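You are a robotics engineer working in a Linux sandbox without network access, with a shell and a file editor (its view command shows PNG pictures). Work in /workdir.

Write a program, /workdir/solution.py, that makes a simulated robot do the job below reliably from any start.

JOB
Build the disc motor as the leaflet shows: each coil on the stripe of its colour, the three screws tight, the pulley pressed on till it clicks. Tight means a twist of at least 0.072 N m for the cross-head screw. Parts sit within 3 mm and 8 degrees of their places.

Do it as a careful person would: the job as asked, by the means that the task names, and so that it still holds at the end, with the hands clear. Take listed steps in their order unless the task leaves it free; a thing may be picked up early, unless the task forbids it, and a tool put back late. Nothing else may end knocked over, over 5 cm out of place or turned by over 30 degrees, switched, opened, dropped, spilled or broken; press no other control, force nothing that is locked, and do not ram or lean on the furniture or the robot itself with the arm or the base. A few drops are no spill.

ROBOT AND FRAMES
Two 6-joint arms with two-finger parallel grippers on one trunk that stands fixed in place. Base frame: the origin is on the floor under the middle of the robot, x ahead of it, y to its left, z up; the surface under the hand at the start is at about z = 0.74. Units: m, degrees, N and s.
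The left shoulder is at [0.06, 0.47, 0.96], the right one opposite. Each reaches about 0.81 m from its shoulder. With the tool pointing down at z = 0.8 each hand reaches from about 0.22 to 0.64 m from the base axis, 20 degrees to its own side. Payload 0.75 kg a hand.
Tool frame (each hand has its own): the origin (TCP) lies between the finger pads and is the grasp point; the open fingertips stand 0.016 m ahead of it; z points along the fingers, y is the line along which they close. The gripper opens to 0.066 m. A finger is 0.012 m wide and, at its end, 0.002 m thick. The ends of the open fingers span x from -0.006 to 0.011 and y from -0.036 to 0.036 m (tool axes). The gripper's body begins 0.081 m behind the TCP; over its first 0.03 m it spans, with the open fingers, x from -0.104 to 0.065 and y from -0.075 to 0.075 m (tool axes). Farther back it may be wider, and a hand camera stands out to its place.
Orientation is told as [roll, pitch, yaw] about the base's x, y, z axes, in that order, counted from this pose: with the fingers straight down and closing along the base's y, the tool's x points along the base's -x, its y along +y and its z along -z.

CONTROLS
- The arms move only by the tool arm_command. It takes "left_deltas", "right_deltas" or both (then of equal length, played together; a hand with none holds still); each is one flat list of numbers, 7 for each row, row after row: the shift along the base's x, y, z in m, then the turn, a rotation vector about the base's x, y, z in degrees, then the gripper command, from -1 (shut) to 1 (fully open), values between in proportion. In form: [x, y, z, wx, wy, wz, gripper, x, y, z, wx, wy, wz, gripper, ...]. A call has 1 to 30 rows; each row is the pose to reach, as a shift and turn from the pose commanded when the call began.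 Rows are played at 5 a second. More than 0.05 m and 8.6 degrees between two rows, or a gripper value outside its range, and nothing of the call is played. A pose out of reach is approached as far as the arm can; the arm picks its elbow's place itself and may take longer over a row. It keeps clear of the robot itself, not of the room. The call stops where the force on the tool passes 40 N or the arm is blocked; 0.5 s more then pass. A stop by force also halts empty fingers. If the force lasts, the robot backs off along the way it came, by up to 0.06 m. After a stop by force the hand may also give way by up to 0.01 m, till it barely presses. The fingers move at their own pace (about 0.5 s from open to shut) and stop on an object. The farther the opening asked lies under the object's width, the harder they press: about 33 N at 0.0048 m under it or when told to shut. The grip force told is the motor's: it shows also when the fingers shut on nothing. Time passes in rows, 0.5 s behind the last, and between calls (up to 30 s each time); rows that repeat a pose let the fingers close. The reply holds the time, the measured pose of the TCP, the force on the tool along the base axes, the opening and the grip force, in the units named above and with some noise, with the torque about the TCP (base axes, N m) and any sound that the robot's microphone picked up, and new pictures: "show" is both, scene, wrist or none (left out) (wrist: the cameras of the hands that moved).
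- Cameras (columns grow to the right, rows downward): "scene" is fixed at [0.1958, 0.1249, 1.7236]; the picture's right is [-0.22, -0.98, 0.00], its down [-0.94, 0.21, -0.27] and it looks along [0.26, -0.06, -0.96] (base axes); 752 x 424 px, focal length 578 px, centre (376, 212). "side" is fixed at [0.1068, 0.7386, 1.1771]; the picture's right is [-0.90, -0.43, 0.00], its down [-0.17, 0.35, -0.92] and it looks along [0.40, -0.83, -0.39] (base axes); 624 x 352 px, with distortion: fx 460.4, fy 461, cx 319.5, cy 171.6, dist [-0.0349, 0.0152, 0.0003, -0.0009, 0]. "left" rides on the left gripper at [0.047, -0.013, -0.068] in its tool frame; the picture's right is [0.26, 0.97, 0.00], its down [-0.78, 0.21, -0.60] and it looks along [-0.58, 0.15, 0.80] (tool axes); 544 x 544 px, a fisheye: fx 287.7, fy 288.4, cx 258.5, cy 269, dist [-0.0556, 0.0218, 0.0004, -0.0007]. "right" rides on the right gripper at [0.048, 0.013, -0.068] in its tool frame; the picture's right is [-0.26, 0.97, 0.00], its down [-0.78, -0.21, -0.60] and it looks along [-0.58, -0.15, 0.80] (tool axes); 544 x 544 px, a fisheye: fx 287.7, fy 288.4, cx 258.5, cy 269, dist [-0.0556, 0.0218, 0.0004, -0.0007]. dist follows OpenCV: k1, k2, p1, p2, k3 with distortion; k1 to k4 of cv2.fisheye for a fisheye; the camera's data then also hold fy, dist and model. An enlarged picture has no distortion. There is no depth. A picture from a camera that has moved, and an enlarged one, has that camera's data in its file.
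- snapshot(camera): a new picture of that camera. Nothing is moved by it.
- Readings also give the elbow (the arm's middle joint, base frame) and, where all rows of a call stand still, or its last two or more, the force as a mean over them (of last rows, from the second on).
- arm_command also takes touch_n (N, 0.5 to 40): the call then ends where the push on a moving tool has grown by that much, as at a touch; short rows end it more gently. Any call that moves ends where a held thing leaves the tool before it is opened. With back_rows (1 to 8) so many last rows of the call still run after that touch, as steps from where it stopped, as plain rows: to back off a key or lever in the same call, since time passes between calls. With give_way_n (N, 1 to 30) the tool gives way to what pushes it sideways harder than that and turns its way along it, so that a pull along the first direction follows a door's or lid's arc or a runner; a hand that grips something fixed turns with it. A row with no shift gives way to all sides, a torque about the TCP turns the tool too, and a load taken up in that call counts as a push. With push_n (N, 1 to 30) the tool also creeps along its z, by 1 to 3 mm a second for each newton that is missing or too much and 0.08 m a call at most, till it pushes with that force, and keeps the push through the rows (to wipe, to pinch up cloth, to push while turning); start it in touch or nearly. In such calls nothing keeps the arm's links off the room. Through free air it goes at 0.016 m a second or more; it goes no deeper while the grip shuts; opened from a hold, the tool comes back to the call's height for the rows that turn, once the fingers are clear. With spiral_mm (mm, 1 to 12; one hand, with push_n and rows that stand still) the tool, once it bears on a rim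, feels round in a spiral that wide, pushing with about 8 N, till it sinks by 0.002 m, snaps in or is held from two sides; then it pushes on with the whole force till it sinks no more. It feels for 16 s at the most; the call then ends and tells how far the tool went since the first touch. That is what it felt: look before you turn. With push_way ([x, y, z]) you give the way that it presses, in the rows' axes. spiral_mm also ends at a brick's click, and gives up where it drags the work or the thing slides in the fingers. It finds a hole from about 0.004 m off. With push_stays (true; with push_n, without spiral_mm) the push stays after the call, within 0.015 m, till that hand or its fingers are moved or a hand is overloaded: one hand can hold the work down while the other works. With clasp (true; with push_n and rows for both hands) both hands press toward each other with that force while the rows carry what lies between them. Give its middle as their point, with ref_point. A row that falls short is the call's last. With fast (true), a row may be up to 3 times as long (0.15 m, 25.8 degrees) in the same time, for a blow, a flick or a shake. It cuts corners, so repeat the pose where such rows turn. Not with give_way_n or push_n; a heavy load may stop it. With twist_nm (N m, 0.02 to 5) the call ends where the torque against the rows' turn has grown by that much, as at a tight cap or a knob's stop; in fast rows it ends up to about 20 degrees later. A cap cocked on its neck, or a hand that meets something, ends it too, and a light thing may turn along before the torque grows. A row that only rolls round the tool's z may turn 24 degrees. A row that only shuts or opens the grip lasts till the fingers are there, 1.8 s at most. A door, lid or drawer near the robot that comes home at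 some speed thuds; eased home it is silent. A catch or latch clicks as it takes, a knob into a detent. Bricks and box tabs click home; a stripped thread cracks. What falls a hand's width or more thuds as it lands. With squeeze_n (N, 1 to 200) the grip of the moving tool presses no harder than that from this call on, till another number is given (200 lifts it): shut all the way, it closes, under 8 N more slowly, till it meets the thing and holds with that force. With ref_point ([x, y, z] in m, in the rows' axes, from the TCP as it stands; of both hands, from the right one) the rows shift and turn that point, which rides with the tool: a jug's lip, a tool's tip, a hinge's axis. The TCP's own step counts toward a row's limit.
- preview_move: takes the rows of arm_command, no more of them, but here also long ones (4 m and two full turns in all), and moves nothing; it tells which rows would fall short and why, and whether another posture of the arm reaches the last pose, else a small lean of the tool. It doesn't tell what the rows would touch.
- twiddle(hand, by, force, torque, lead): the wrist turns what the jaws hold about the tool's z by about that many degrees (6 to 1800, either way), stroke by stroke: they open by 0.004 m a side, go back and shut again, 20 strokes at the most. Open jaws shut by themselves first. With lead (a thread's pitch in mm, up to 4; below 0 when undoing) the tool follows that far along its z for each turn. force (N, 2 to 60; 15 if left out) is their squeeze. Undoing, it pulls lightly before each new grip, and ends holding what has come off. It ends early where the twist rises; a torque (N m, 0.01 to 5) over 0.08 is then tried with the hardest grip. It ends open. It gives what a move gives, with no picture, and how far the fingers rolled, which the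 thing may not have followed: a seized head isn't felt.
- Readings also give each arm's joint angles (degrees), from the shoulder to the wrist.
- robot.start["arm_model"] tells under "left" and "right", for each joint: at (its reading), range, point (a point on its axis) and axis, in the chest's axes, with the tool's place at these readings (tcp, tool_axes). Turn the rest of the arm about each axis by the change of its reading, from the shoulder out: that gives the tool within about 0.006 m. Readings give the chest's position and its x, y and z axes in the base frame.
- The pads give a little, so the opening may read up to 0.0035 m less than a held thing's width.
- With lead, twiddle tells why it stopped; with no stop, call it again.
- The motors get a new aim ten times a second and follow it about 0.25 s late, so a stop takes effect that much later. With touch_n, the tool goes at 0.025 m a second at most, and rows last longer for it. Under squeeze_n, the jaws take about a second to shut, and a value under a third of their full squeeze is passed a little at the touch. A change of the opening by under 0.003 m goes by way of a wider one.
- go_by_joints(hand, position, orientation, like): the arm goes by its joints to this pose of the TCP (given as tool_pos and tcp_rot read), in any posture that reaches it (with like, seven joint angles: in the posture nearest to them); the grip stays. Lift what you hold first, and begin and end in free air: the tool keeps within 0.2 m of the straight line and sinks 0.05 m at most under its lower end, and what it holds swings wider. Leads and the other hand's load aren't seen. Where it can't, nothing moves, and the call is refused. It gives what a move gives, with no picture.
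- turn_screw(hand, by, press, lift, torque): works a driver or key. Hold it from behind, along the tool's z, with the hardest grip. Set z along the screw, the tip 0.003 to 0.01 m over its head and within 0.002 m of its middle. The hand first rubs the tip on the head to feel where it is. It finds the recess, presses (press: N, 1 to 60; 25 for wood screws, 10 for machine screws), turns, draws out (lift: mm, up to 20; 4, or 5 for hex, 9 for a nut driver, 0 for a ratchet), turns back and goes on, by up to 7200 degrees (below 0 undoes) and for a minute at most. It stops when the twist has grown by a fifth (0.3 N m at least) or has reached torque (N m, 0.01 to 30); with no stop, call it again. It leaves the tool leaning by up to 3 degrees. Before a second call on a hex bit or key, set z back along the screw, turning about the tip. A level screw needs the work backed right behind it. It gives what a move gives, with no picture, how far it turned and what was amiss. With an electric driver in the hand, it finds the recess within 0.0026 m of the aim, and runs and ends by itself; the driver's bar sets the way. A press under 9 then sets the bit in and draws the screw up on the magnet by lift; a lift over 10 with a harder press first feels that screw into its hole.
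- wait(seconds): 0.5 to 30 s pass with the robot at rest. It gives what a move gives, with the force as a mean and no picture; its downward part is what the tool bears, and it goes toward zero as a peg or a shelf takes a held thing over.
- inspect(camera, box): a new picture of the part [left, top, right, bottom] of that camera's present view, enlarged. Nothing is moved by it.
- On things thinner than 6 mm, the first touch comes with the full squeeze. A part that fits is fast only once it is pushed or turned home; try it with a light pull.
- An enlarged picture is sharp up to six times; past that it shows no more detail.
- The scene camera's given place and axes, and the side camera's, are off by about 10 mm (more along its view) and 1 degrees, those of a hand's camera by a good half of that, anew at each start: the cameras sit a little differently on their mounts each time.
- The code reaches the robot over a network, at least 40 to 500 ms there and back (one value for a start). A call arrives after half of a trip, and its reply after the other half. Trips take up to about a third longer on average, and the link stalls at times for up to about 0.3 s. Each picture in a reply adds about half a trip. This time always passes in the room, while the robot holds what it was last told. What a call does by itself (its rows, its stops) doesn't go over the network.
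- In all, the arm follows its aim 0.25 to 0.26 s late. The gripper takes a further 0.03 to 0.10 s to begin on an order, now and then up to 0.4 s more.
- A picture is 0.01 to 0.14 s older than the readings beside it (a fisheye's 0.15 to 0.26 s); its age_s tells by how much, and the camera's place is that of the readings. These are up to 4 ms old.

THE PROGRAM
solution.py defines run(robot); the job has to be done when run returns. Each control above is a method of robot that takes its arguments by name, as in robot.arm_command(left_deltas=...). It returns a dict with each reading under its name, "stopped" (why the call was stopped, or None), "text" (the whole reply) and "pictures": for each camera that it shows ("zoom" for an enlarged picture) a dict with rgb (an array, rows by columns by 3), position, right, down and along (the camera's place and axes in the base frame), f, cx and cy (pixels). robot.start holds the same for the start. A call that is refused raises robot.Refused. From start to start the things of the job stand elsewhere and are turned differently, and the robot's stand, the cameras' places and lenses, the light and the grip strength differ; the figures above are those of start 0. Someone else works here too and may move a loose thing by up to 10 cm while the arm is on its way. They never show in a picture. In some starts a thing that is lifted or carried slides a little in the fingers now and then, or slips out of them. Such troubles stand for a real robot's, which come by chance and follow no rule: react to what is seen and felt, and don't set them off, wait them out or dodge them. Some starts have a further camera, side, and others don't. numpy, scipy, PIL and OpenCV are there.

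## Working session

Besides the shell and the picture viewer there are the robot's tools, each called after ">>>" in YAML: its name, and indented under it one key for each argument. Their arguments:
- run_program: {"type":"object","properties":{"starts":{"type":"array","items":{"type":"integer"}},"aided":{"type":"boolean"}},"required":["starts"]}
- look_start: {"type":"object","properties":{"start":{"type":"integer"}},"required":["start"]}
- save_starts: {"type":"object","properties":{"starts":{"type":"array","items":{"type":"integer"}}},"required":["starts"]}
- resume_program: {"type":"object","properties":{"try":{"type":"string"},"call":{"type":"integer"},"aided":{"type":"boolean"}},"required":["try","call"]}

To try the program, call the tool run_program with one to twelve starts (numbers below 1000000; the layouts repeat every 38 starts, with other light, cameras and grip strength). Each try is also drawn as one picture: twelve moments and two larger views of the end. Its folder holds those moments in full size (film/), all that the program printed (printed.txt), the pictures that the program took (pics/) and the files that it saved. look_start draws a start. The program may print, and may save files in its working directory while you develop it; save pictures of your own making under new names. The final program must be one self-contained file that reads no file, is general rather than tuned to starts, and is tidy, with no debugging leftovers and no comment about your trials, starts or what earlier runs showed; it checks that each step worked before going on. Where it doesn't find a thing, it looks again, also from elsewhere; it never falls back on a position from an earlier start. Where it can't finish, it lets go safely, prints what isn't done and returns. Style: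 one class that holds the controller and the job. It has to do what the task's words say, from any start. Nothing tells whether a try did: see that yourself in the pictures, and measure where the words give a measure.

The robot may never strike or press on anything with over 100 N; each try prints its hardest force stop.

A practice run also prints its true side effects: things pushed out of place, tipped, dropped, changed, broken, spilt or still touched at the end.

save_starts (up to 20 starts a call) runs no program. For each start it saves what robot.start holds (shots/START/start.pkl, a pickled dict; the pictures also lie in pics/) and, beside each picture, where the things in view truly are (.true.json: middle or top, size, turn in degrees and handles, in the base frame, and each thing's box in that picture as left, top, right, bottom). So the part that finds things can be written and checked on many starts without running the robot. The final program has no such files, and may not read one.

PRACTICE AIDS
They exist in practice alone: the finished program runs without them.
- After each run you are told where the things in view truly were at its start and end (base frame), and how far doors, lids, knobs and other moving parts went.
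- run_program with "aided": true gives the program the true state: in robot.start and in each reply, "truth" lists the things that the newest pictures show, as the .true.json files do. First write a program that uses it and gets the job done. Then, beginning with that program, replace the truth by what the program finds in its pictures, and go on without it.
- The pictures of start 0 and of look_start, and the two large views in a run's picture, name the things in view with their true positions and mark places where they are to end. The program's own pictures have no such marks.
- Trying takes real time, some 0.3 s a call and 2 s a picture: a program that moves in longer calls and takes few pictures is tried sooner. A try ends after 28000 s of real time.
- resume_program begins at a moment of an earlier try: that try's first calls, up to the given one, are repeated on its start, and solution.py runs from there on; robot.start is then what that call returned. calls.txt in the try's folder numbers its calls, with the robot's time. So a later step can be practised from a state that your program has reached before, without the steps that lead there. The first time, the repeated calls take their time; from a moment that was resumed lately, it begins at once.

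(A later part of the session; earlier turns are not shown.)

```bash
cd /workdir && cat src/a_geom.py src/b_view.py
```

```text
"""Builds the disc motor of the leaflet with two soft-jointed arms and the cameras on their hands.

Lengths are in mm, angles in degrees (those of joints in radians); poses are 4 x 4 matrices.
"""
import math
from itertools import product
from types import SimpleNamespace as Record

import cv2
import numpy as np
from scipy.optimize import least_squares
from scipy.spatial import ConvexHull, cKDTree
from scipy.spatial.transform import Rotation

# ---------------------------------------------------------------------------------------------------- geometry

X, Y, UP = np.eye(3)


def unit(v):
    v = np.asarray(v, float)
    return v / np.maximum(np.linalg.norm(v, axis=-1, keepdims=True), 1e-12)


def span(a, b):
    """The level distance between two points."""
    return math.hypot(a[0] - b[0], a[1] - b[1])


def turn(axis, degrees):
    return cv2.Rodrigues(unit(axis) * math.radians(degrees))[0]


def pose(rot=None, at=(0, 0, 0)):
    out = np.eye(4)
    if rot is not None:
        out[:3, :3] = rot
    out[:3, 3] = at
    return out


def spun(degrees, at=(0, 0, 0)):
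    return pose(turn(UP, degrees), at)


def inv(t):
    return pose(t[:3, :3].T, -t[:3, :3].T @ t[:3, 3])


def apply(t, points):
    return np.asarray(points, float) @ t[:3, :3].T + t[:3, 3]


def shifted(t, by):
    return pose(t[:3, :3], t[:3, 3] + by)


def nudge(t, d):
    """The pose shifted by d[:3] and turned about its own origin by the rotation vector d[3:] (radians)."""
    return pose(cv2.Rodrigues(np.array(d[3:], float))[0] @ t[:3, :3], t[:3, 3] + d[:3])


def offset(a, b):
    """The six numbers d for which nudge(b, d) is a."""
    return np.r_[a[:3, 3] - b[:3, 3], Rotation.from_matrix(a[:3, :3] @ b[:3, :3].T).as_rotvec()]


def angle(a, b):
    return math.degrees(math.acos(np.clip(unit(a) @ unit(b), -1, 1)))


def swing(a, b):
    """The least rotation that takes direction a to direction b."""
    axis = np.cross(unit(a), unit(b))
    return turn(axis if np.linalg.norm(axis) > 1e-9 else np.cross(a, (0.3, 0.8, 0.5)), angle(a, b))


def heading(v):
    return math.degrees(math.atan2(v[1], v[0]))


def polar(radius, degrees, z=0.0):
    return np.array([radius * math.cos(math.radians(degrees)), radius * math.sin(math.radians(degrees)), z])


def wrap(degrees, period=360.0):
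    return (degrees + period / 2) % period - period / 2


def ramp(x, lo, hi):
    return np.clip((x - lo) / (hi - lo), 0, 1)


def grid_of(x, y, z):
    return np.stack(np.broadcast_arrays(x[:, None], y[None], z), -1).astype(float)


def firmness(shift, degrees, axes=np.eye(3)):
    """Information matrix of a pose that is known to these spreads (one number, or one for each of the axes)."""
    both = np.kron(np.eye(2), axes)
    return both @ np.diag(np.r_[np.ones(3) / np.square(shift), np.ones(3) / np.square(np.radians(degrees))]) @ both.T


# ---------------------------------------------------------------------------------------------------- pictures

ANY, RED, YELLOW, BLUE, ORANGE, BRASS, DARK, WIRE, PLAIN, GREEN = range(10)


def make_view(picture, white):
    """A picture with its lens, the told place of its camera and the believed one. White is the board's colour."""
    u, _, vt = np.linalg.svd(np.c_[picture["right"], picture["down"], picture["along"]])
    told = pose(u @ vt, np.array(picture["position"]) * 1000)
    rgb = np.array(picture["rgb"], np.float32)
    return Record(rgb=cv2.GaussianBlur(rgb, (0, 0), 0.8), told=told, at=told, white=white, screens=np.zeros((0, 3, 3)),
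                  focal=np.array([picture["f"], picture.get("fy", picture["f"])], float),
                  centre=np.array([picture["cx"], picture["cy"]], float) - 0.5, size=np.array(rgb.shape[1::-1]),
                  fisheye=picture.get("model") == "fisheye", dist=np.r_[picture.get("dist", []), np.zeros(4)][:4])


def view_with(view, **changes):
    return Record(**{**vars(view), **changes})


def bend(view, r):
    k, square = view.dist, r * r
    return r * (1 + square * (k[0] + square * (k[1] + square * (k[2] + square * k[3])))) if view.fisheye else r


def project(view, points):
    c = (np.asarray(points, float) - view.at[:3, 3]) @ view.at[:3, :3]
    side = np.maximum(np.hypot(c[..., 0], c[..., 1]), 1e-9)
    r = np.arctan2(side, c[..., 2]) if view.fisheye else side / np.maximum(c[..., 2], 1e-3)
    return c[..., :2] * (bend(view, np.minimum(r, 1.8)) / side)[..., None] * view.focal + view.centre


def rays(view, pixels):
    q = (np.asarray(pixels, float) - view.centre) / view.focal
    r = seen = np.maximum(np.linalg.norm(q, axis=-1), 1e-9)
    for _ in range(5):
        r = r * seen / bend(view, r)
    theta = r if view.fisheye else np.arctan(r)
    return np.concatenate([q * (np.sin(theta) / seen)[..., None], np.cos(theta)[..., None]], -1) @ view.at[:3, :3].T


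def on_level(view, pixels, z):
    d = rays(view, pixels)
    return view.at[:3, 3] + d * ((z - view.at[2, 3]) / np.minimum(d[..., 2], -1e-3))[..., None]


def in_frame(view, pixels, margin=4):
    inside = np.all((pixels >= margin) & (pixels <= view.size - 1 - margin), axis=-1)
    if view.fisheye:
        inside &= np.linalg.norm(pixels - view.centre, axis=-1) < view.focal[0] - margin
    return inside


def sample(image, pixels):
    """The image's values at a two-dimensional array of pixels."""
    return cv2.remap(image, np.asarray(pixels, np.float32), None, cv2.INTER_LINEAR, borderMode=cv2.BORDER_REPLICATE)


def suits(rgb, paint):
    """How well colours (1 is the board's grey) suit a paint, from 0 to 1."""
    r, g, b = rgb[..., 0], rgb[..., 1], rgb[..., 2]
    top = np.maximum(np.maximum(r, g), b) + 0.05
    if paint == RED:
        return ramp((r - g) / top, 0.2, 0.42) * ramp((g - b) / top, 0.22, 0.1)
    if paint == YELLOW:
        return ramp((g - b) / top, 0.15, 0.4) * ramp(g / (r + 0.02), 0.62, 0.72) * ramp(r / (g + 0.02), 0.8, 0.95)
    if paint == BLUE:
        return ramp((b - g) / top, 0.12, 0.3) * ramp((b - r) / top, 0.2, 0.4)
    if paint == ORANGE:
        return ramp((r - g) / top, 0.22, 0.36) * ramp((g - b) / top, 0.12, 0.22)
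    if paint == BRASS:
        return ramp((g - b) / top, 0.15, 0.35)
    if paint == DARK:
        return ramp(top, 0.95, 0.65) * ramp((g - r) / top, 0.45, 0.25)
    if paint == WIRE:
        return ramp((g - b) / top, 0.05, 0.2) * ramp((r - g) / top, 0.05, 0.22)
    if paint == PLAIN:
        return ramp((top - np.minimum(np.minimum(r, g), b)) / top, 0.42, 0.25)
    if paint == GREEN:
        return ramp((g - r) / top, 0.3, 0.5) * ramp((b - r) / top, 0.2, 0.4) * ramp((b - g) / top, 0.25, 0.1)
    return np.ones_like(r)


# ---------------------------------------------------------------------------------------------------- shapes


def ring(radius, z, n=32, at=(0, 0), half=(99, 99)):
    """Points on a level circle, cut off by a rectangle of the given half sizes."""
    a = np.arange(n) * 2 * np.pi / n
    way = np.c_[np.cos(a), np.sin(a)]
    reach = np.minimum(radius, (np.array(half) / np.maximum(abs(way), 1e-9)).min(1))
    return np.c_[at[:2] + reach[:, None] * way, np.full(n, float(z))]


def oblong(x0, x1, y0, y1, z):
    return np.array([[x0, y0, z], [x1, y0, z], [x1, y1, z], [x0, y1, z]], float)


def surface(faces=(), paint=ANY):
    """A shape: painted triangles, and edges with the normals and paints of the faces on their two sides."""
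    faces = np.reshape(faces, (-1, 3, 3))
    faces = faces[np.linalg.norm(np.cross(faces[:, 1] - faces[:, 0], faces[:, 2] - faces[:, 0]), axis=1) > 1e-6]
    return Record(faces=faces, paint=np.full(len(faces), paint), ends=np.zeros((0, 2, 3)), normals=np.zeros((0, 2, 3)),
                  sides=np.zeros((0, 2), int), sharp=np.zeros(0, bool))


def edges(a, b, normals, sides, sharp):
    keep, out = np.linalg.norm(a - b, axis=1) > 1e-6, surface()
    out.ends, out.normals = np.stack([a, b], 1)[keep], np.stack(normals, 1)[keep]
    out.sides, out.sharp = np.tile(sides, (keep.sum(), 1)), np.broadcast_to(sharp, keep.shape)[keep]
    return out


def joined(*shapes):
    return Record(**{key: np.concatenate([getattr(s, key) for s in shapes]) for key in vars(shapes[0])})


def placed(shape, t):
    return Record(**{**vars(shape), "faces": apply(t, shape.faces), "ends": apply(t, shape.ends),
                     "normals": shape.normals @ t[:3, :3].T})


def loft(rings, paints, quiet=()):
    """Rings run anticlockwise, from the underside round the outside to the top; quiet ones show only in outline."""
    v = np.array(rings, float)
    w = np.roll(v, -1, axis=1)
    normal = unit(np.cross(w[1:] - v[:-1], v[1:] - w[:-1]))
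    paints, pieces = np.broadcast_to(paints, len(v) - 1), []
    for k, paint in enumerate(paints):
        pieces.append(surface([np.stack([v[k], w[k], w[k + 1]], 1), np.stack([v[k], w[k + 1], v[k + 1]], 1)], paint))
        before = np.roll(normal[k], 1, axis=0)
        crease = (before * normal[k]).sum(1)
        if crease.min() < 0.99999:
            pieces.append(edges(v[k], v[k + 1], (before, normal[k]), (paint, paint), crease < 0.5))
    for k in range(len(v)):
        lo, hi = max(k - 1, 0), min(k, len(v) - 2)
        pieces.append(edges(v[k], w[k], (normal[hi], normal[lo]), (paints[hi], paints[lo]), k not in quiet))
    return joined(*pieces)


def lathe(profile, paints, n=32, at=(0, 0), quiet=(0,)):
    return loft([ring(r, z, n, at) for r, z in profile], paints, quiet)


def block(x0, x1, y0, y1, z0, z1, paint=ANY):
    x, y = (x0 + x1) / 2, (y0 + y1) / 2
    return loft([oblong(x, x, y, y, z0), oblong(x0, x1, y0, y1, z0), oblong(x0, x1, y0, y1, z1), oblong(x, x, y, y, z1)],
                paint)


def mark(v, paint, around):
    """A flat four-cornered mark on a surface that faces up."""
    up = np.tile(UP, (4, 1))
    return joined(surface([v[[0, 1, 2]], v[[0, 2, 3]]], paint), edges(v, np.roll(v, -1, 0), (up, up), (paint, around), True))


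def outline(shape, eye, step):
    """Points about a step apart on the edges that an eye may see, as edge numbers and shares of their length."""
    sight = unit(eye - shape.ends.mean(1))
    facing = np.einsum("ikj,ij->ik", shape.normals, sight)
    used = np.flatnonzero((facing[:, 0] * facing[:, 1] < 0) | (shape.sharp & (facing.min(1) > 0.08)))
    length = np.linalg.norm(np.cross(shape.ends[used, 1] - shape.ends[used, 0], sight[used]), axis=1)
    run = np.r_[0, np.cumsum(length)]
    marks = np.arange(step / 2, run[-1], step)
    k = np.searchsorted(run, marks) - 1
    return used[k], (marks - run[k]) / length[k]


def cast(faces, eye, ways):
    """For each ray from the eye, the distance to the first face that it meets, and that face's number."""
    a, b, c = (faces[:, k] - eye for k in range(3))
    normal = np.cross(b - a, c - a)
    level = (a * normal).sum(1)
    front = np.flatnonzero(level < 0)
    a, b, c, normal, level = a[front], b[front], c[front], normal[front], level[front]
    inside = np.ones((len(ways), len(front)), bool)
    for p, q in ((a, b), (b, c), (c, a)):
        inside &= ways.astype(np.float32) @ unit(np.cross(p, q)).T.astype(np.float32) <= 1e-7
    i, j = np.nonzero(inside)
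    reach = level[j] / np.minimum((ways[i] * normal[j]).sum(1), -1e-12)
    order = np.argsort(-reach)
    far, hit = np.full(len(ways), np.inf), np.zeros(len(ways), int)
    far[i[order]], hit[i[order]] = reach[order], front[j[order]]
    return far, hit


def unhidden(faces, eye, points):
    far = np.linalg.norm(points - eye, axis=1)
    return cast(faces, eye, (points - eye) / far[:, None])[0] > far - 0.6


# ---------------------------------------------------------------------------------------------------- fitting


def trace(shape, at, view, search, count):
    """Points on the edges of a shape as a view should show them, each with the steps in colour found across it."""
    eye = apply(inv(at), view.at[:3, 3])
    edge, share = outline(shape, eye, 0.5)
    along = shape.ends[edge, 1] - shape.ends[edge, 0]
    local = shape.ends[edge, 0] + share[:, None] * along
    pixels = project(view, apply(at, local))
    keep = np.flatnonzero(in_frame(view, pixels))
    keep = keep[np.linspace(0, len(keep) - 1, min(len(keep), int(1.6 * count))).astype(int)]
    keep = keep[unhidden(np.r_[shape.faces, apply(inv(at), view.screens)], eye, local[keep])]
    if len(keep) < 8:
        return None
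    edge, local, pixels = edge[keep], local[keep], pixels[keep]
    along = unit(project(view, apply(at, local + 0.05 * unit(along[keep]))) - pixels)
    across = np.c_[along[:, 1], -along[:, 0]]
    steps = np.arange(-search - 4, search + 5)
    grid = pixels[:, None] + steps[None, :, None] * across[:, None]
    profile = sum(sample(view.rgb, grid + k * along[:, None]) for k in (-1.5, 0, 1.5)) / 3
    slope = (profile[:, 2:] - profile[:, :-2]) / np.sqrt((profile[:, 1:-1].mean(2, keepdims=True) + 25) / 125)
    grey = slope.mean(2)
    step = np.sqrt(grey ** 2 + 2 * ((slope - grey[..., None]) ** 2).mean(2))
    left, mid, right = step[:, 2:-4], step[:, 3:-3], step[:, 4:-2]
    peak = (mid >= left) & (mid > right)
    found = steps[4:-4] + np.where(peak, 0.5 * (left - right) / np.minimum(left - 2 * mid + right, -1e-6), 0)
    strength = np.where(peak, mid ** 2 / (mid ** 2 + 64), 0)
    sides = np.where(np.einsum("ikj,ij->ik", shape.normals[edge], eye - local) > 0, shape.sides[edge], ANY)
    odds = np.ones_like(strength)
    for k, part in enumerate((profile[:, 7:-1], profile[:, 1:-7])):
        for paint in set(sides[:, k]) - {ANY}:
            odds[sides[:, k] == paint] *= suits(part[sides[:, k] == paint] / view.white, paint)
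    return Record(view=view, edge=edge, share=share[keep], local=local, pixels=pixels, across=across, found=found,
                  search=search, strength=strength * (0.15 + 0.85 * odds))


def pulls(traced, at, spread):
    """How strongly each step in colour draws its point when the shape is at this pose, and how far off it is."""
    moved = ((project(traced.view, apply(at, traced.local)) - traced.pixels) * traced.across).sum(1)
    miss = traced.found - moved[:, None]
    return traced.strength * np.exp(-0.5 * (miss / spread) ** 2), miss


def slopes(traced, at):
    points = apply(at, traced.local)
    moved = project(traced.view, points + 0.01 * np.r_[np.zeros((1, 3)), np.eye(3)][:, None])
    d = ((moved[1:] - moved[0]) * traced.across).sum(2).T * 100
    return np.c_[d, np.cross(points - at[:3, 3], d)]


def fit(shape, guess, views, firm, searches, count=200, prior=None):
    """The pose at which a shape's edges lie on those in the views, held by a prior. Searches tells, pass by pass,
    how many mm from the guess they are looked for."""
    at, prior = guess, guess if prior is None else prior
    for search in searches:
        traces = [trace(shape, at, view, int(np.clip(search * view.focal[0] / np.linalg.norm(at[:3, 3] - view.at[:3, 3]), 3, 60)),
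                        count) for view in views]
        traces = [t for t in traces if t]
        if not traces:
            return Record(at=guess, score=0.0, count=0, info=np.zeros((6, 6)))
        rates = [slopes(t, at) for t in traces]
        for share in np.geomspace(1 / 2, 1 / 7, 6):
            info, push = np.zeros((6, 6)), np.zeros(6)
            for traced, rate in zip(traces, rates):
                spread = max(0.8, traced.search * share)
                pull, miss = pulls(traced, at, spread)
                total = pull.sum(1)
                weighted = rate.T / (total + 0.15) * min(1.0, 120 / len(total)) / spread ** 2
                info += weighted * total @ rate
                push += weighted @ (pull * miss).sum(1)
            at = nudge(at, np.linalg.solve(info + firm, push + firm @ offset(prior, at)))
    support = np.concatenate([pulls(t, at, max(1.0, t.search / 7))[0].max(1) for t in traces])
    return Record(at=at, score=support.mean(), count=len(support), info=info)


def likeness(shape, at, view):
    """How well the colours in a view suit a shape's paints inside its outline, and stop there."""
    pixels = project(view, apply(at, shape.faces[:, 0]))
    middle, half = (pixels.max(0) + pixels.min(0)) / 2, np.ptp(pixels, axis=0) * 0.6
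    pixels = middle + half * grid_of(np.linspace(-1, 1, 20), np.linspace(-1, 1, 20), 0)[..., :2]
    rgb, ways = sample(view.rgb, pixels).reshape(-1, 3) / view.white, rays(view, pixels).reshape(-1, 3)
    far, hit = cast(apply(at, shape.faces), view.at[:3, 3], ways)
    seen = cast(view.screens, view.at[:3, 3], ways)[0] >= np.minimum(far, np.linalg.norm(at[:3, 3] - view.at[:3, 3]))
    good, count = 0.0, 10.0
    for paint in set(shape.paint) - {ANY}:
        inside, suited = seen & np.isfinite(far) & (shape.paint[hit] == paint), suits(rgb, paint)
        good += suited[inside].sum()
        count += inside.sum() + suited[seen & np.isinf(far)].sum() * (paint not in (PLAIN, DARK))
    return good / count


def best_fit(shape, guesses, views, firm, searches, count=200, colours=False):
    """Fits many guesses roughly, and fewer and fewer of them more finely. With colours, likeness counts as well."""
    tries = [Record(prior=guess, at=guess) for guess in guesses]
    for search in searches:
        rough = count if search == searches[-1] else count // 2
        for one in tries:
            vars(one).update(vars(fit(shape, one.at, views, firm, (search,), rough, one.prior)))
            if colours and views:
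                one.score = (one.score + np.mean([likeness(shape, one.at, view) for view in views])) / 2
        tries = sorted(tries, key=lambda one: -one.score)[:max(2, len(tries) // 2)]
    return tries[0]
```

```bash
cd /workdir && cat src/c_arm.py src/d_kit.py src/e_room.py
```

```text
# ---------------------------------------------------------------------------------------------------- arms

JOINT_AXES = np.eye(3)[[2, 1, 1, 0, 1, 0]]  # azimuth, shoulder, elbow, forearm roll, wrist pitch, wrist roll
FLANGE = np.array([[0.0, 0, 1], [0, 1, 0], [-1, 0, 0]])
FINGERS_DOWN = np.diag([-1.0, 1, -1])
# Spreads of what the readings don't tell: the zero of each joint, the arm's foot and the camera's mount.
DOUBT = np.r_[np.radians([0.3, 0.6, 0.6, 2, 2, 2]), 25, 25, 8, np.radians([1.2, 1.2, 4]), 7, 7, 7, np.radians([0.7] * 3)]
TIP = np.array([3.0, 0, 16])  # the middle of the fingertips in the tool's frame
OPEN = 66.0


def make_arm(hand, start):
    model = start["arm_model"][hand]
    shoulder, elbow, wrist = (np.array(model["point"][k]) * 1000 for k in (1, 3, 5))
    links = np.linalg.norm([elbow - shoulder, wrist - elbow, np.array(model["tcp"]) * 1000 - wrist], axis=1)
    read = read_pose(start, hand)
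    return Record(hand=hand, shoulder=shoulder + np.array(start["chest position"]) * 1000, links=links,
                  errors=np.zeros(len(DOUBT)), sightings=[], camera=inv(read) @ make_view(start["pictures"][hand], 1).told,
                  white=np.full(3, 110.0), read=read, aim=None, sag=np.zeros(6), opening=OPEN,
                  gap=OPEN, held=None, hold=None, width=0.0)


def read_pose(reply, hand):
    rot = Rotation.from_euler("xyz", reply[hand + "_tcp_rot"], degrees=True).as_matrix()
    return pose(rot @ FINGERS_DOWN, np.array(reply[hand + "_tool_pos"]) * 1000)


def frames(arm, q):
    """The tool's pose as it would be read, and a point and the direction of each joint's axis."""
    rot, at, points, axes = np.eye(3), arm.shoulder, [], []
    for turned, axis, link in zip(q, JOINT_AXES, (0, arm.links[0], arm.links[1], 0, 0, arm.links[2])):
        points.append(at)
        axes.append(rot @ axis)
        rot = rot @ cv2.Rodrigues(axis * turned)[0]
        at = at + rot[:, 0] * link
    return pose(rot @ FLANGE, at), np.array(points), np.array(axes)


def joints(arm, tool):
    a, b, c = arm.links
    w = tool[:3, 3] - c * tool[:3, 2] - arm.shoulder
    d = min(np.linalg.norm(w), a + b - 1e-3)
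    azimuth = math.atan2(w[1], w[0])
    lift = -math.atan2(w[2], math.hypot(w[0], w[1])) - math.acos(max(-1, min(1, (a * a + d * d - b * b) / (2 * a * d))))
    elbow = math.acos(max(-1, min(1, (d * d - a * a - b * b) / (2 * a * b))))
    ca, sa, ce, se = math.cos(azimuth), math.sin(azimuth), math.cos(lift + elbow), math.sin(lift + elbow)
    m = np.array([[ca * ce, sa * ce, -se], [-sa, ca, 0], [ca * se, sa * se, ce]]) @ tool[:3, :3] @ FLANGE.T
    return np.array([azimuth, lift, elbow, math.atan2(m[1, 0], -m[2, 0]), math.acos(max(-1, min(1, m[0, 0]))),
                     math.atan2(m[0, 1], m[0, 2])])


def footing(arm, errors):
    return nudge(pose(None, arm.shoulder), errors[6:12]) @ pose(None, -arm.shoulder)


def true_tool(arm, q, errors=None):
    """Where the tool is when the joints read q."""
    errors = arm.errors if errors is None else errors
    return footing(arm, errors) @ frames(arm, q + errors[:6])[0]


def true_camera(arm, errors=None):
    """The camera's pose in the tool's frame."""
    return nudge(arm.camera, (arm.errors if errors is None else errors)[12:])


def joints_for(arm, tool):
    """What the joints read when the tool truly is at this pose."""
    return joints(arm, inv(footing(arm, arm.errors)) @ tool) - arm.errors[:6]


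def tool_of(arm):
    return true_tool(arm, joints(arm, arm.read))


def aim_for(arm, q, way=0.0):
    """The pose to command for joint readings q: against gravity, and against friction in joints that move some way."""
    reach = span(frames(arm, q)[0][:3, 3], arm.shoulder)
    sag, friction = (0, -0.0023 * reach, -0.48, 0, 0, 0), (0.08, 0.2 + 0.0013 * reach, 0.42, 0.18, 0.26, 0.15)
    return frames(arm, q + arm.sag + np.radians(sag) + np.radians(friction) * way)[0]


def freedom(q):
    """By how many degrees the joints are inside the range in which the arm moves well."""
    _, lift, elbow, roll, pitch, spin = np.degrees(q)
    return min(-lift - 10, lift + 150, elbow - 14, 150 - elbow, 100 - abs(roll), pitch - 14, 120 - pitch, 170 - abs(spin))


def strain(q):
    """How awkward a posture is for fine work."""
    _, lift, elbow, roll, pitch, spin = np.degrees(q)
    return ((max(0, 60 - elbow) / 17) ** 2 + (max(0, 35 - pitch) / 12) ** 2 + (roll / 45) ** 2 + (spin / 150) ** 4
            + (max(0, lift + 16) / 5) ** 2)


def tool_axes(azimuth, tilt, spin=0.0):
    """A tool that points down, leans its fingers by tilt towards the azimuth and is spun about its own axis."""
    return turn(UP, azimuth) @ turn(Y, -tilt) @ FINGERS_DOWN @ turn(UP, spin)


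def calibrate(arm):
    """Finds the errors that best explain all sightings of the base and of the hand's own fingers."""
    def misses(scaled):
        errors = scaled * DOUBT
        camera = true_camera(arm, errors)
        return np.concatenate([scaled] + [
            s.weight @ offset((np.eye(4) if s.q is None else true_tool(arm, s.q, errors)) @ camera @ s.seen, s.truth)
            for s in arm.sightings])
    arm.errors = least_squares(misses, arm.errors / DOUBT, loss="soft_l1", f_scale=2.5, max_nfev=8).x * DOUBT


def register(arm, view):
    """Places a view of the hand's camera, and the fingers that hide parts of it, by the arm's present calibration."""
    view.tool = true_tool(arm, view.q)
    view.at, view.white = view.tool @ true_camera(arm) @ view.lens, arm.white
    view.screens = apply(view.tool, finger_shape(view.gap, whole=True).faces)
    return view


def sighting(view, found, truth, slack, q=None):
    """A fitted pose as the camera saw it, weighted by the fit's own spread and a slack on top of it."""
    spread = np.linalg.inv(found.info + np.eye(6) * 1e-6) * 4 + np.linalg.inv(slack)
    return Record(q=q, seen=view.lens @ inv(view.at) @ found.at, truth=truth, weight=np.linalg.cholesky(np.linalg.inv(spread)).T)


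# ---------------------------------------------------------------------------------------------------- the kit

TABLE, BOARD = 740.0, 749.0
POSTS, CORES = (0, 120, 240), (30, 90, 150, 210, 270, 330)


def finger_shape(gap, whole=False):
    """Both fingers in the tool's frame: their straight ends, or all that they may hide."""
    rings = [(-17.5, 17.3, 4.5, 21.7, -28), (-1.5, 8.5, 0.05, 1.8, 16.1), (3, 3, 1, 1, 16.1)]
    if whole:
        rings = [(-38, 30, 7, 33, -84), (-27, 33, 5, 32, -50)] + [(-20, 20, 3.5, 23.5, -28), (-2.3, 9.3, -0.4, 2.4, 16.7),
                                                                  (3, 3, 1, 1, 16.7)]
    return joined(*(loft([oblong(x0, x1, *sorted([side * (gap / 2 + y0), side * (gap / 2 + y1)]), z)
                          for x0, x1, y0, y1, z in rings], DARK, (0,)) for side in (-1, 1)))


def base_shape(stripes=(ANY,) * 6):
    pieces = [lathe([(75, 0), (74.7, 12), (16.2, 12), (15.2, 11), (15.2, 7), (6.9, 7), (6.9, 0)], PLAIN, 64, quiet=(0, 6))]
    for way in POSTS:
        pieces.append(lathe([(7, 12), (7, 60), (4.75, 60), (4.75, 62.4), (4.15, 63), (2.7, 63), (2.7, 50)], PLAIN, 20,
                            polar(64, way), (2, 3, 6)))
    for way, paint in zip(CORES, stripes):
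        core = loft([oblong(38 - h, 38 + h, -h, h, z) for h, z in ((3.7, 12), (3.7, 28), (2.5, 30.3), (0, 30.3))], ANY)
        pieces.append(placed(joined(core, mark(oblong(27, 72, -8, 8, 12.15), paint, PLAIN)), spun(way)))
    return joined(*pieces)


def coil_shape(paint):
    def flange(z, bevel=0.0):
        return ring(13.94 - bevel, z, 24, half=(13 - bevel, 11.93 - bevel))
    bore = [ring(9, z, 24, half=(4.13, 4.13)) for z in (9.28, -9.28)]
    rings = bore + [flange(-9.28, 0.4), flange(-8.88), flange(-8.1), ring(10, -8.1, 24), ring(10, 8.1, 24), flange(8.1),
                    flange(8.88), flange(9.28, 0.4)] + bore[:1]
    hole = oblong(-4.13, 4.13, -4.13, 4.13, 9.45)
    strip = joined(mark(oblong(-11.83, 11.83, -5.22, 5.22, 9.43), PLAIN, paint), surface([hole[[0, 1, 2]], hole[[0, 2, 3]]]))
    return joined(loft(rings, [paint] * 5 + [WIRE] + [paint] * 3 + [ANY], (0, 2, 3, 4, 5, 6, 7, 8, 9)), strip)


def bearing_shape():
    half = [(4.96, 4), (5.44, 4.5), (7.85, 4.5), (12.4, 4.5), (14.4, 4.5), (15, 3.9)]
    paints = [ANY, ANY, DARK, ANY, ANY]
    return lathe(half[:1] + [(r, -z) for r, z in half] + half[::-1], [ANY] + paints + [ANY] + paints[::-1])


def sleeve_shape():
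    half = [(5.12, 5.9), (5.75, 6.55), (8.6, 6.55), (9, 6.15)]
    return lathe(half[:1] + [(r, -z) for r, z in half] + half[::-1], BRASS, 24)


def pulley_shape():
    half = [(4, 8), (16, 8), (16, 5), (13.2, 1.2)]
    return lathe(half[:1] + [(r, -z) for r, z in half] + half[::-1], ORANGE)


def screw_shape():
    return lathe([(0, -10), (2.05, -10), (2.55, -9.5), (2.55, 5.9), (4.68, 5.9), (4.68, 8.3), (4.43, 9.4), (3.79, 10), (3.02, 10),
                  (0, 7)], ANY, 24, quiet=(0, 2, 3, 5, 6, 9))


def rotor_shape():
    shaft = lathe([(0, -31), (3.2, -31), (4.2, -30), (4.2, -22), (8, -22), (8, -4), (50, -4), (50, 0), (10.7, 0),
                   (10.7, 11.4), (4.2, 11.4), (4.2, 34.4), (3.8, 34.9), (3.8, 52), (2.8, 53), (0, 53)],
                  [ANY] * 5 + [DARK] * 3 + [ANY] * 7, 40, quiet=(0, 15))
    return joined(shaft, *(lathe([(9.1, 0), (9.1, 1), (0, 1)], ANY, 16, polar(38.1, 45 * k)) for k in range(8)))


def plate_shape():
    hub = lathe([(10.5, 3), (10.5, 0), (21.9, 0), (21.9, 9.9), (15.8, 9.9), (15.2, 9.2), (15.2, 3), (10.5, 3)], PLAIN,
                quiet=(0, 5, 6))
    ways = np.r_[np.linspace(-131, 131, 20), 160, 200]
    hole, rim = (np.array([polar(radius, way) for way in ways]) + 64 * X for radius in (2.87, 10.55))
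    rim[-2:] = (19, 7.96, 0), (19, -7.96, 0)
    arm = loft([hole + 5.9 * UP, hole + 3 * UP, rim * (1, 1, 0) + 0.01 * UP, rim + 5.9 * UP, hole + 5.9 * UP], PLAIN, (0, 1))
    return joined(hub, *(placed(arm, spun(way)) for way in POSTS))


BOARD_EDGES = (-170, 110, -285, 285)  # in the frame of the base


def board_shape():
    x0, x1, y0, y1 = BOARD_EDGES
    return loft([oblong(x0, x1, y0, y1, TABLE - BOARD), oblong(x0, x1, y0, y1, 0), oblong(0, 0, 0, 0, 0)], [ANY, PLAIN])


def fixtures_shape():
    """What stands on the board: the base's nest, and the pegs and holders of the parts and of the screwdriver."""
    pegs = [(*polar(82.6, way)[:2], 6.5, 10.7) for way in (60, -60, 150, -150)]
    pegs += [(-87.1, y, 4.5, 10.6) for y in (-16.6, 16.6)] + [(-130, 50, 3.8, 7.6), (-130, -10, 2.8, 7.6)]
    pegs += [(-125, y, 8, 8) for y in (-83, -115, -147)] + [(x, y, 3.6, 9.5) for x in (10, 65) for y in (136, 187.5, 239)]
    pegs += [(x, 115, r, z) for x in (-65, -125) for r, z in ((9, 7.5), (4, 14))] + [(25, -190, 14, 14), (25, -190, 9.5, 19)]
    pegs += [(-90, 214.5, 17, 16.5), (-115, -235, 14, 42)]
    return joined(block(-95, -74, -11.5, 11.5, 0, 10), lathe([(12, 42), (20, 75), (20, 98), (0, 100)], ANY, 16, (-115, -238)),
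                  *(lathe([(r, 0), (r, z), (0, z)], ANY, 16, (x, y)) for x, y, r, z in pegs))


def leaflet_shape():
    """The leaflet on its stand, from the middle of its foot."""
    return loft([oblong(-3, 160, -214, 214, 0), oblong(-3, 160, -214, 214, 7), oblong(146, 160, -214, 214, 272),
                 oblong(150, 150, 0, 0, 272)], ANY)


def off_board(base, points):
    """How far points lie outside the board's outline; below zero, inside it."""
    x0, x1, y0, y1 = BOARD_EDGES
    p = apply(inv(base), points)
    return np.maximum(np.maximum(x0 - p[..., 0], p[..., 0] - x1), np.maximum(y0 - p[..., 1], p[..., 1] - y1))


def ground(base, points, margin=0.0):
    return np.where(off_board(base, points) < margin, BOARD, TABLE)


# ---------------------------------------------------------------------------------------------------- clearance


def hull(points):
    """A convex solid: its corners and the planes of its faces."""
    found = ConvexHull(points)
    return Record(corners=np.asarray(points, float)[found.vertices], planes=np.unique(found.equations.round(4), axis=0))


def dots(shape, step):
    """Points about a step apart on those faces of a shape that don't look down."""
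    a, b, c = shape.faces.transpose(1, 0, 2)
    normal = np.cross(b - a, c - a)
    area = np.linalg.norm(normal, axis=1) / 2 * (unit(normal)[:, 2] > -0.9)
    chance = np.random.default_rng(0)
    k = chance.choice(len(area), int(6 * area.sum() / step ** 2), p=area / area.sum())
    u, v = np.sort(chance.random((2, len(k), 1)), axis=0)
    points = np.r_[a, a[k] * u + b[k] * (v - u) + c[k] * (1 - v)]
    return points[np.unique(np.round(points / step), axis=0, return_index=True)[1]]


def box(x0, x1, y0, y1, z0, z1):
    return np.r_[oblong(x0, x1, y0, y1, z0), oblong(x0, x1, y0, y1, z1)]


FINGER_END = hull(np.r_[oblong(-1.5, 8.5, 0, 1.8, 16.1), oblong(-17.5, 17.3, 4.5, 21.7, -28)])
FINGER_ROOT = hull(np.r_[oblong(-17.5, 17.3, 4.5, 21.7, -28), oblong(-26, 31, 6, 31, -48), oblong(-38, 30, 8, 32, -84)])
BODY = [hull(box(*sizes)) for sizes in ((-36, 36, -76, 76, -200, -81), (30, 68, -32, 32, -105, -56),
                                        (-106, -30, -36, 36, -160, -92))]


def distance(solid, points):
    """About how far the nearest of the points is from a convex solid; below zero, inside it."""
    return (points @ solid.planes[:, :3].T + solid.planes[:, 3]).max(1).min(initial=99.0)


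def clearance(base, obstacles, tool, gap, load=None):
    """How near the fingertips, and how near the rest of the hand or its load, come to the obstacles or the ground."""
    near = apply(inv(tool), obstacles[np.abs(obstacles - tool[:3, 3]).max(1) < 200])
    folded = np.c_[near[:, 0], np.abs(near[:, 1]) - gap / 2, near[:, 2]]

    def above(corners):
        points = apply(tool, corners)
        return (points[:, 2] - ground(base, points, 1.0)).min()

    def finger(solid):
        corners = solid.corners + (0, gap / 2, 0)
        return min(distance(solid, folded), above(np.r_[corners, corners * (1, -1, 1)]))

    rest = [finger(FINGER_ROOT)] + [min(distance(s, near), above(s.corners)) for s in BODY + ([load] if load else [])]
    return finger(FINGER_END), min(rest)


def cheapest(options, extra, patience):
    """The option that costs least once an extra, which is slow to reckon, is added; the likeliest are tried first."""
    best = Record(cost=math.inf)
    for option in sorted(options, key=lambda option: option.cost)[:patience]:
        if option.cost >= best.cost:
            break
        cost = option.cost + extra(option)
        if cost < best.cost:
            best = Record(**{**vars(option), "cost": cost})
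    return best
```

```bash
cd /workdir && cat src/e_set.py src/f_find.py
```

```text
# ---------------------------------------------------------------------------------------------------- the parts


FLIP = pose(turn(X, 180))


def make_grip(way, point, width, depth, cost=0.0):
    """The fingers close on a point of a part, along its y turned by way, and their tips reach that deep past it. A point
    under the part's middle is taken from below."""
    down = FINGERS_DOWN if point[2] > 0 else np.eye(3)
    return Record(at=pose(turn(UP, way) @ down, point), width=width, depth=depth, cost=cost)


def end_grips(height, width, *depths):
    return [make_grip(0, (0, 0, side * height), width, depth, k) for side in (1, -1) for k, depth in enumerate(depths)]


def holding(grip, pitch):
    """The tool's pose in the part's frame, when it is pitched about the line along which the fingers close."""
    return grip.at @ pose(turn(Y, pitch)) @ pose(None, UP * grip.depth - TIP)


def make_kind(name, shape, paint, grips, **traits):
    """A kind of part. It fits its place again after a turn by period (0: by any angle) and, if it flips, upside down.
    It shows as a blob of some radius at one of some heights, in its homes or loose; it may lean, lie, and be spun in ways
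    that look different. Let go at a tilt of up to rights, it falls upright."""
    corners = shape.faces.reshape(-1, 3)
    usual = dict(period=0, flips=False, lies=False, lean=28, spins=(0,), heights=(9,), homes=(), sure=0.42, pitches=60, rights=33)
    return Record(name=name, shape=shape, paint=paint, grips=grips, dots=dots(shape, 2.5), foot=corners[:, 2].min(),
                  hull=hull(np.unique(corners.round(2), axis=0)), top=corners[:, 2].max(),
                  radius=np.linalg.norm(corners, axis=1).max(), **{**usual, **traits})


COIL_GRIPS = [make_grip(way, (0, 0, height), width, 8, cost) for height in (8.6, -8.6)
              for way, width, cost in ((0, 23.8, 0), (90, 26, 0.3), (50, 27.9, 1.5), (130, 27.9, 1.5))]
COILS = {paint: make_kind(name + " coil", coil_shape(paint), paint, COIL_GRIPS, period=180, lies=True, spins=(0, 45, 90, 135),
                          blob=13, heights=(12,)) for paint, name in ((RED, "red"), (YELLOW, "yellow"), (BLUE, "blue"))}
BEARING = make_kind("bearing", bearing_shape(), ANY, end_grips(2.5, 30, 2.5, 1), flips=True, lean=18, blob=15,
                    homes=[spun(0, (x, 115, 12)) for x in (-65, -125)], pitches=45)
SLEEVE = make_kind("sleeve", sleeve_shape(), BRASS, end_grips(1.5, 18, 3.5), flips=True, lies=True, blob=9)
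PULLEY = make_kind("pulley", pulley_shape(), ORANGE, end_grips(6.5, 32, 7), flips=True, lies=True, blob=16, heights=(13,))
SCREW = make_kind("screw", screw_shape(), ANY, [make_grip(0, (0, 0, 7.6), 9.2, 3), make_grip(0, (0, 0, 7.6), 9.2, 1.2, 1),
                                                make_grip(0, (0, 0, -6), 5, 3, 3)],
                  lies=True, lean=60, blob=6, heights=(4, 16), pitches=85, rights=3)
ROTOR = make_kind("rotor", rotor_shape(), DARK, [make_grip(0, (0, 0, 44), 7.6, 6)], lean=24, spins=(0, 22), blob=50,
                  heights=(31,), homes=[spun(0, (-90, 214.5, 38))], pitches=55, rights=3)
PLATE = make_kind("plate", plate_shape(), ANY, [make_grip(way, (38, 0, 2.7), 15.8, 4) for way in (0, 180)], period=120, lean=7,
                  spins=range(0, 120, 20), blob=30, heights=(7,), homes=[spun(0, (25, -190, 14))], sure=0.3, pitches=45, rights=8)
KIT = [ROTOR, PLATE, BEARING, BEARING, PULLEY, *COILS.values(), *COILS.values(), SLEEVE, SCREW, SCREW, SCREW]


def make_slot(name, kind, seat, entry, until):
    """A part's place in the base's frame. The part enters it entry higher, and may be let go until higher."""
    return Record(name=name, kind=kind, seat=seat, entry=entry, until=until, thing=None, done=False)


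def leaflet_steps(stripes):
    """The places of the parts, step by step."""
    return [[make_slot("the lower bearing", BEARING, spun(0, UP * 11.5), 5, 3)],
            [make_slot("the %s at %d degrees" % (COILS[paint].name, way), COILS[paint], spun(way + 90, polar(38, way, 21.3)), 18.3, 5)
             for way, paint in zip(CORES, stripes)],
            [make_slot("the rotor", ROTOR, spun(0, UP * 38.3), 9, 2)],
            [make_slot("the sleeve", SLEEVE, spun(0, UP * 56.2), 41.6, 12)],
            [make_slot("the plate", PLATE, spun(0, UP * 60), 3, 1)],
            [make_slot("the screw at %d degrees" % way, SCREW, spun(0, polar(64, way, 60)), 15.9, 9) for way in POSTS],
            [make_slot("the upper bearing", BEARING, spun(0, UP * 67.5), 28.3, 5)],
            [make_slot("the pulley", PULLEY, spun(0, UP * 83.5), 15.8, 3)]]


def right_way_up(kind, at, up=UP):
    return at @ FLIP if kind.flips and at[:3, 2] @ up < 0 else at


def turns(kind):
    return range(0, 360, kind.period or 15)


def lined_up(kind, seat, at):
    """Of the poses in which a part fits a seat, the one that is turned least from its present pose."""
    local = inv(seat) @ at
    yaw = heading(swing(local[:3, 2], UP) @ local[:3, 0])
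    return seat @ spun(yaw - wrap(yaw, kind.period) if kind.period else yaw)


def resting(base, kind, rot, point):
    """The pose, with these axes and over this point, in which a part touches the board or the table."""
    corners = kind.hull.corners @ rot.T + (point[0], point[1], 0)
    return pose(rot, (point[0], point[1], (ground(base, corners) - corners[:, 2]).max()))


# ---------------------------------------------------------------------------------------------------- finding


def hidden_pixels(view, faces):
    mask = np.zeros(view.rgb.shape[:2], np.uint8)
    sizes = np.linalg.norm(faces - np.roll(faces, 1, 1), axis=2).max(1)
    for some, n in ((faces[sizes <= 30], 1), (faces[sizes > 30], 6)):
        share = np.arange(n)[:, None, None, None] / n
        rims = project(view, some * (1 - share) + np.roll(some, -1, 1) * share)
        for rim in rims.transpose(1, 2, 0, 3).reshape(-1, 3 * n, 2).round().astype(np.int32):
            cv2.fillPoly(mask, [rim], 255)
    return cv2.dilate(mask, np.ones((5, 5), np.uint8))


def shown(view, points):
    """The pixels of an array of points, and whether they are in plain sight."""
    pixels = project(view, points)
    return pixels, in_frame(view, pixels) & (sample(hidden_pixels(view, view.screens), pixels) == 0)


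def votes(views, measure, points):
    """The mean, over the views that show them, of a measure of the picture at an array of points."""
    total, weight = 0.0, 0.15
    for view in views:
        pixels, seen = shown(view, points)
        near = seen * np.minimum(250 / np.linalg.norm(points - view.at[:3, 3], axis=-1), 1.3) ** 2
        total, weight = total + near * sample(measure(view).astype(np.float32), pixels), weight + near
    return total / weight


def painted(*paints):
    return lambda view: np.max([suits(view.rgb / view.white, paint) for paint in paints], axis=0)


def rough_white(view):
    rgb = view.rgb[::4, ::4].reshape(-1, 3)
    return np.percentile(rgb[(rgb.min(1) > 0.55 * rgb.max(1)) & (rgb.max(1) > 60)], 35, axis=0)


def find_base(view):
    """Looks for the star of six stripes, and fits the base there."""
    x, y, k = np.arange(150, 800, 3.0), np.arange(-550, 550, 3.0), np.arange(-30, 31) * 3.0
    vivid = votes([view], painted(RED, YELLOW, BLUE), grid_of(x, y, BOARD + 12))
    radius, way = np.hypot(k[:, None], k[None]), np.degrees(np.arctan2(k[None], k[:, None]))
    peaks = []
    for yaw in (0, 15, -30, -15):
        stripe = (abs(np.radians(wrap(way - yaw - 30, 60))) * radius < 8) & (radius > 30) & (radius < 72)
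        match = cv2.filter2D(vivid, -1, stripe / stripe.sum() - (radius < 90) / (radius < 90).sum())
        for _ in range(2):
            i, j = np.unravel_index(match.argmax(), match.shape)
            peaks.append((match[i, j], x[i], y[j], yaw))
            cv2.circle(match, (int(j), int(i)), 12, 0, -1)
    guesses = [spun(yaw + more, (x, y, BOARD)) for _, x, y, yaw in sorted(peaks)[-4:] for more in (0, 60)]
    found = best_fit(base_shape(), guesses, [view], firmness(20, 5), (24, 14, 8, 4, 2), 300)
    x0, x1, y0, y1 = BOARD_EDGES
    inside = grid_of(np.linspace(x0, x1, 12), np.linspace(y0, y1, 24), 0)

    def greenness(at):
        return suits(sample(view.rgb, project(view, apply(at, inside))) / view.white, GREEN).mean()

    found.at = min((found.at @ spun(way) for way in POSTS), key=greenness)
    return found


def board_white(views, base):
    x0, x1, y0, y1 = BOARD_EDGES
    grid, colours = grid_of(np.arange(x0 + 10, x1 - 10, 8), np.arange(y0 + 10, y1 - 10, 8), 0), []
    for view in views:
        pixels, seen = shown(view, apply(base, grid))
        colours.append(sample(view.rgb, pixels)[seen & (np.linalg.norm(grid, axis=-1) > 90)])
    return np.median(np.concatenate(colours), axis=0)


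def read_stripes(views, base):
    """The colour of the stripe under each core."""
    points = np.array([apply(base @ spun(way), grid_of(np.arange(48, 70, 3), np.arange(-5, 6, 5), 12)).reshape(-1, 3)
                       for way in CORES])
    return tuple(np.array(list(COILS))[np.argmax([votes(views, painted(paint), points).mean(1) for paint in COILS], axis=0)])


def find_leaflet(views, base):
    """The middle of the leaflet's foot: the near edge of the big patch beyond the board that isn't table."""
    x, y = np.arange(BOARD_EDGES[1] + 4, 300, 2.0), np.arange(-450, 450, 2.0)
    patch = votes(views, lambda view: 1 - painted(GREEN)(view), apply(base, grid_of(x, y, TABLE - BOARD))) > 0.55
    patch = cv2.morphologyEx(patch.astype(np.uint8), cv2.MORPH_OPEN, np.ones((21, 21), np.uint8))
    y, foot = y[patch.any(0)], x[patch.argmax(0)[patch.any(0)]]
    if len(y) < 100:
        return None
    on = abs(y - np.median(y)) < 150
    for tolerance in (15, 6, 6):
        line = np.polyfit(y[on], foot[on], 1)
        on = abs(np.polyval(line, y) - foot) < tolerance
    middle = (y[on].min() + y[on].max()) / 2
    return base @ spun(-math.degrees(math.atan(line[0])), (np.polyval(line, middle), middle, TABLE - BOARD))


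def evidence(kind):
    """A measure of how much each pixel of a view looks like a part of this kind."""
    def dark_spots(view):
        light, green = view.rgb[..., 1], painted(GREEN)(view)
        disc = cv2.getStructuringElement(cv2.MORPH_ELLIPSE, (21, 21))
        darker = ramp(1 - light / (cv2.morphologyEx(light, cv2.MORPH_CLOSE, disc) + 1), 0.12, 0.4)
        return np.maximum(darker * (1 - green), cv2.morphologyEx(green, cv2.MORPH_BLACKHAT, disc))

    def edginess(view):
        grey = np.log(view.rgb[..., 0] + view.rgb[..., 1] + 30)
        return ramp(cv2.morphologyEx(grey, cv2.MORPH_GRADIENT, np.ones((5, 5), np.uint8)), 0.08, 0.3)

    def wound(view):
        flange = painted(kind.paint)(view)
        return np.maximum(flange, painted(WIRE)(view) * cv2.dilate(flange, np.ones((19, 19), np.uint8)))

    return dark_spots if kind is SCREW else edginess if kind.paint == ANY else wound if kind.paint in COILS else painted(kind.paint)


def spots(views, base, kind, count, known):
    """The places, clear of the known faces, where the views best agree that something looks like a part of this kind."""
    corner, size, measure = np.array([-230, -440]), kind.blob, evidence(kind)
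    points = apply(base, grid_of(np.arange(corner[0], 290, 2), np.arange(corner[1], 500, 2), 0))
    points[..., 2] = ground(base, points)
    layers = [votes(views, measure, points + UP * height) for height in kind.heights]
    weight, out = np.max([cv2.GaussianBlur(layer, (0, 0), size / 3.3) - cv2.GaussianBlur(layer, (0, 0), size * 0.7)
                          for layer in layers], axis=0), []
    if kind.paint == ANY:
        for face in ((apply(inv(base), known)[..., :2] - corner) / 2).round().astype(np.int32):
            cv2.polylines(cv2.fillPoly(weight, [face[:, ::-1].copy()], 0), [face[:, ::-1].copy()], True, 0, 4)
    least = max(0.03, 0.25 * weight.max())
    while len(out) < count and weight.max() > least:
        i, j = np.unravel_index(weight.argmax(), weight.shape)
        out.append(points[i, j])
        cv2.circle(weight, (int(j), int(i)), int(size * 0.85), 0, -1)
    return out


def attitudes(kind):
    """The ways in which a part may be turned when it rests somewhere: upright, leaning, lying or upside down."""
    leans = [(0, 0)] + [(kind.lean, way) for way in range(0, 360, 60)]
    leans += [(90, way) for way in range(0, 360 if kind is SCREW else 180, 30) if kind.lies] + [(180, 0)] * (kind is SCREW or kind is PLATE)
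    return [turn(polar(1, way), tilt) @ turn(UP, spin) for tilt, way in leans for spin in kind.spins[::1 + (tilt == 90)]]


def best_views(views, point, count):
    """The nearest views that show a point, from different sides as far as possible."""
    left = [view for view in views if in_frame(view, project(view, point), 14) and unhidden(view.screens, view.at[:3, 3], point[None])[0]]
    chosen = []
    while left and len(chosen) < count:
        def merit(view):
            apart = min([angle(view.at[:3, 3] - point, other.at[:3, 3] - point) for other in chosen] + [25])
            return view.focal[0] / np.linalg.norm(view.at[:3, 3] - point) * (apart + 15)
        chosen.append(left.pop(int(np.argmax([merit(view) for view in left]))))
    return chosen


def near_view(view, point, radius):
    """The view with only those screens that may hide something within a radius of a point."""
    sight = point - view.at[:3, 3]
    corners = view.screens - view.at[:3, 3]
    middle, size = corners.mean(1), np.linalg.norm(corners - corners.mean(1, keepdims=True), axis=2).max(1, initial=0)
    return view_with(view, screens=view.screens[np.linalg.norm(np.cross(middle, unit(sight)), axis=1) < radius + size])


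def strip_support(at, views):
    """How well the views bear out that a coil has its pale strip on top, along its x, and nothing like it below."""
    support, weight = 0.0, 0.3
    for view, side in product(views, (1, -1)):
        facing = unit(view.at[:3, 3] - at[:3, 3]) @ at[:3, 2] * side
        points = apply(at, grid_of(np.array([-8.5, 0, 8.5]), np.array([-8.5, 0, 8.5]), 9.3 * side)).reshape(9, 3)[[1, 7, 3, 5]]
        if facing > 0.2 and unhidden(view.screens, view.at[:3, 3], points).all():
            rgb = sample(view.rgb, project(view, points[None]))[0] / view.white
            vivid = np.ptp(rgb, axis=1) / (rgb.max(1) + 0.05)
            paler = 1 - vivid[:2].sum() / (vivid[2:].sum() + 0.02)
            support += facing * (min(paler, 0.4) - 0.15 if side > 0 else 0.15 - min(abs(paler), 0.4))
            weight += facing
    return support / weight


def recognise(views, kind, guesses, older=()):
    """The pose, near one of the guesses, in which a part of this kind best explains the views."""
    middle, reach, colours = np.mean([guess[:3, 3] for guess in guesses], axis=0), min(kind.blob / 2, 12), kind.paint != ANY
    views = [near_view(view, middle, kind.radius + 20) for view in best_views(views, middle + UP * min(kind.top, 8), 3)]
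    found = best_fit(kind.shape, guesses, views, firmness(reach, 15), (reach + 3, reach * 0.7 + 2, 4, 3, 2.5, 2), 160, colours)
    if kind.paint in COILS and found.score > kind.sure:
        ways = [best_fit(kind.shape, [found.at @ pose(turn(X, flip) @ turn(UP, spin))], views, firmness(2, 6), (3, 2), 120, True)
                for flip in (0, 180) for spin in (0, 90)]
        found = max(ways, key=lambda way: way.score + strip_support(way.at, views + list(older)))
    found.at = right_way_up(kind, found.at)
    return found


def find_parts(views, base, kind, count, known, taken):
    """Up to count poses of parts of a kind: in their holders, or wherever the views show one. Known are the faces of all
    else that stands about, and taken the poses of the parts of this kind that are accounted for."""
    finds, masked = [], [view_with(view, screens=np.r_[view.screens, known]) for view in views]
    places = [[base @ home @ spun(spin) for spin in kind.spins] for home in kind.homes]
    for stage in range(2):
        finds += [recognise(masked, kind, guesses) for guesses in places]
        poses = []
        for found in sorted(finds, key=lambda found: -found.score):
            if found.score > kind.sure and all(np.linalg.norm(found.at[:3, 3] - at[:3, 3]) > 1.3 * kind.blob for at in poses + taken):
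                poses.append(found.at)
        if len(poses) >= count or stage:
            return poses[:count]
        places = [[resting(base, kind, rot, point) for rot in attitudes(kind)] for point in spots(masked, base, kind, 2 * count + 1, known)]
```

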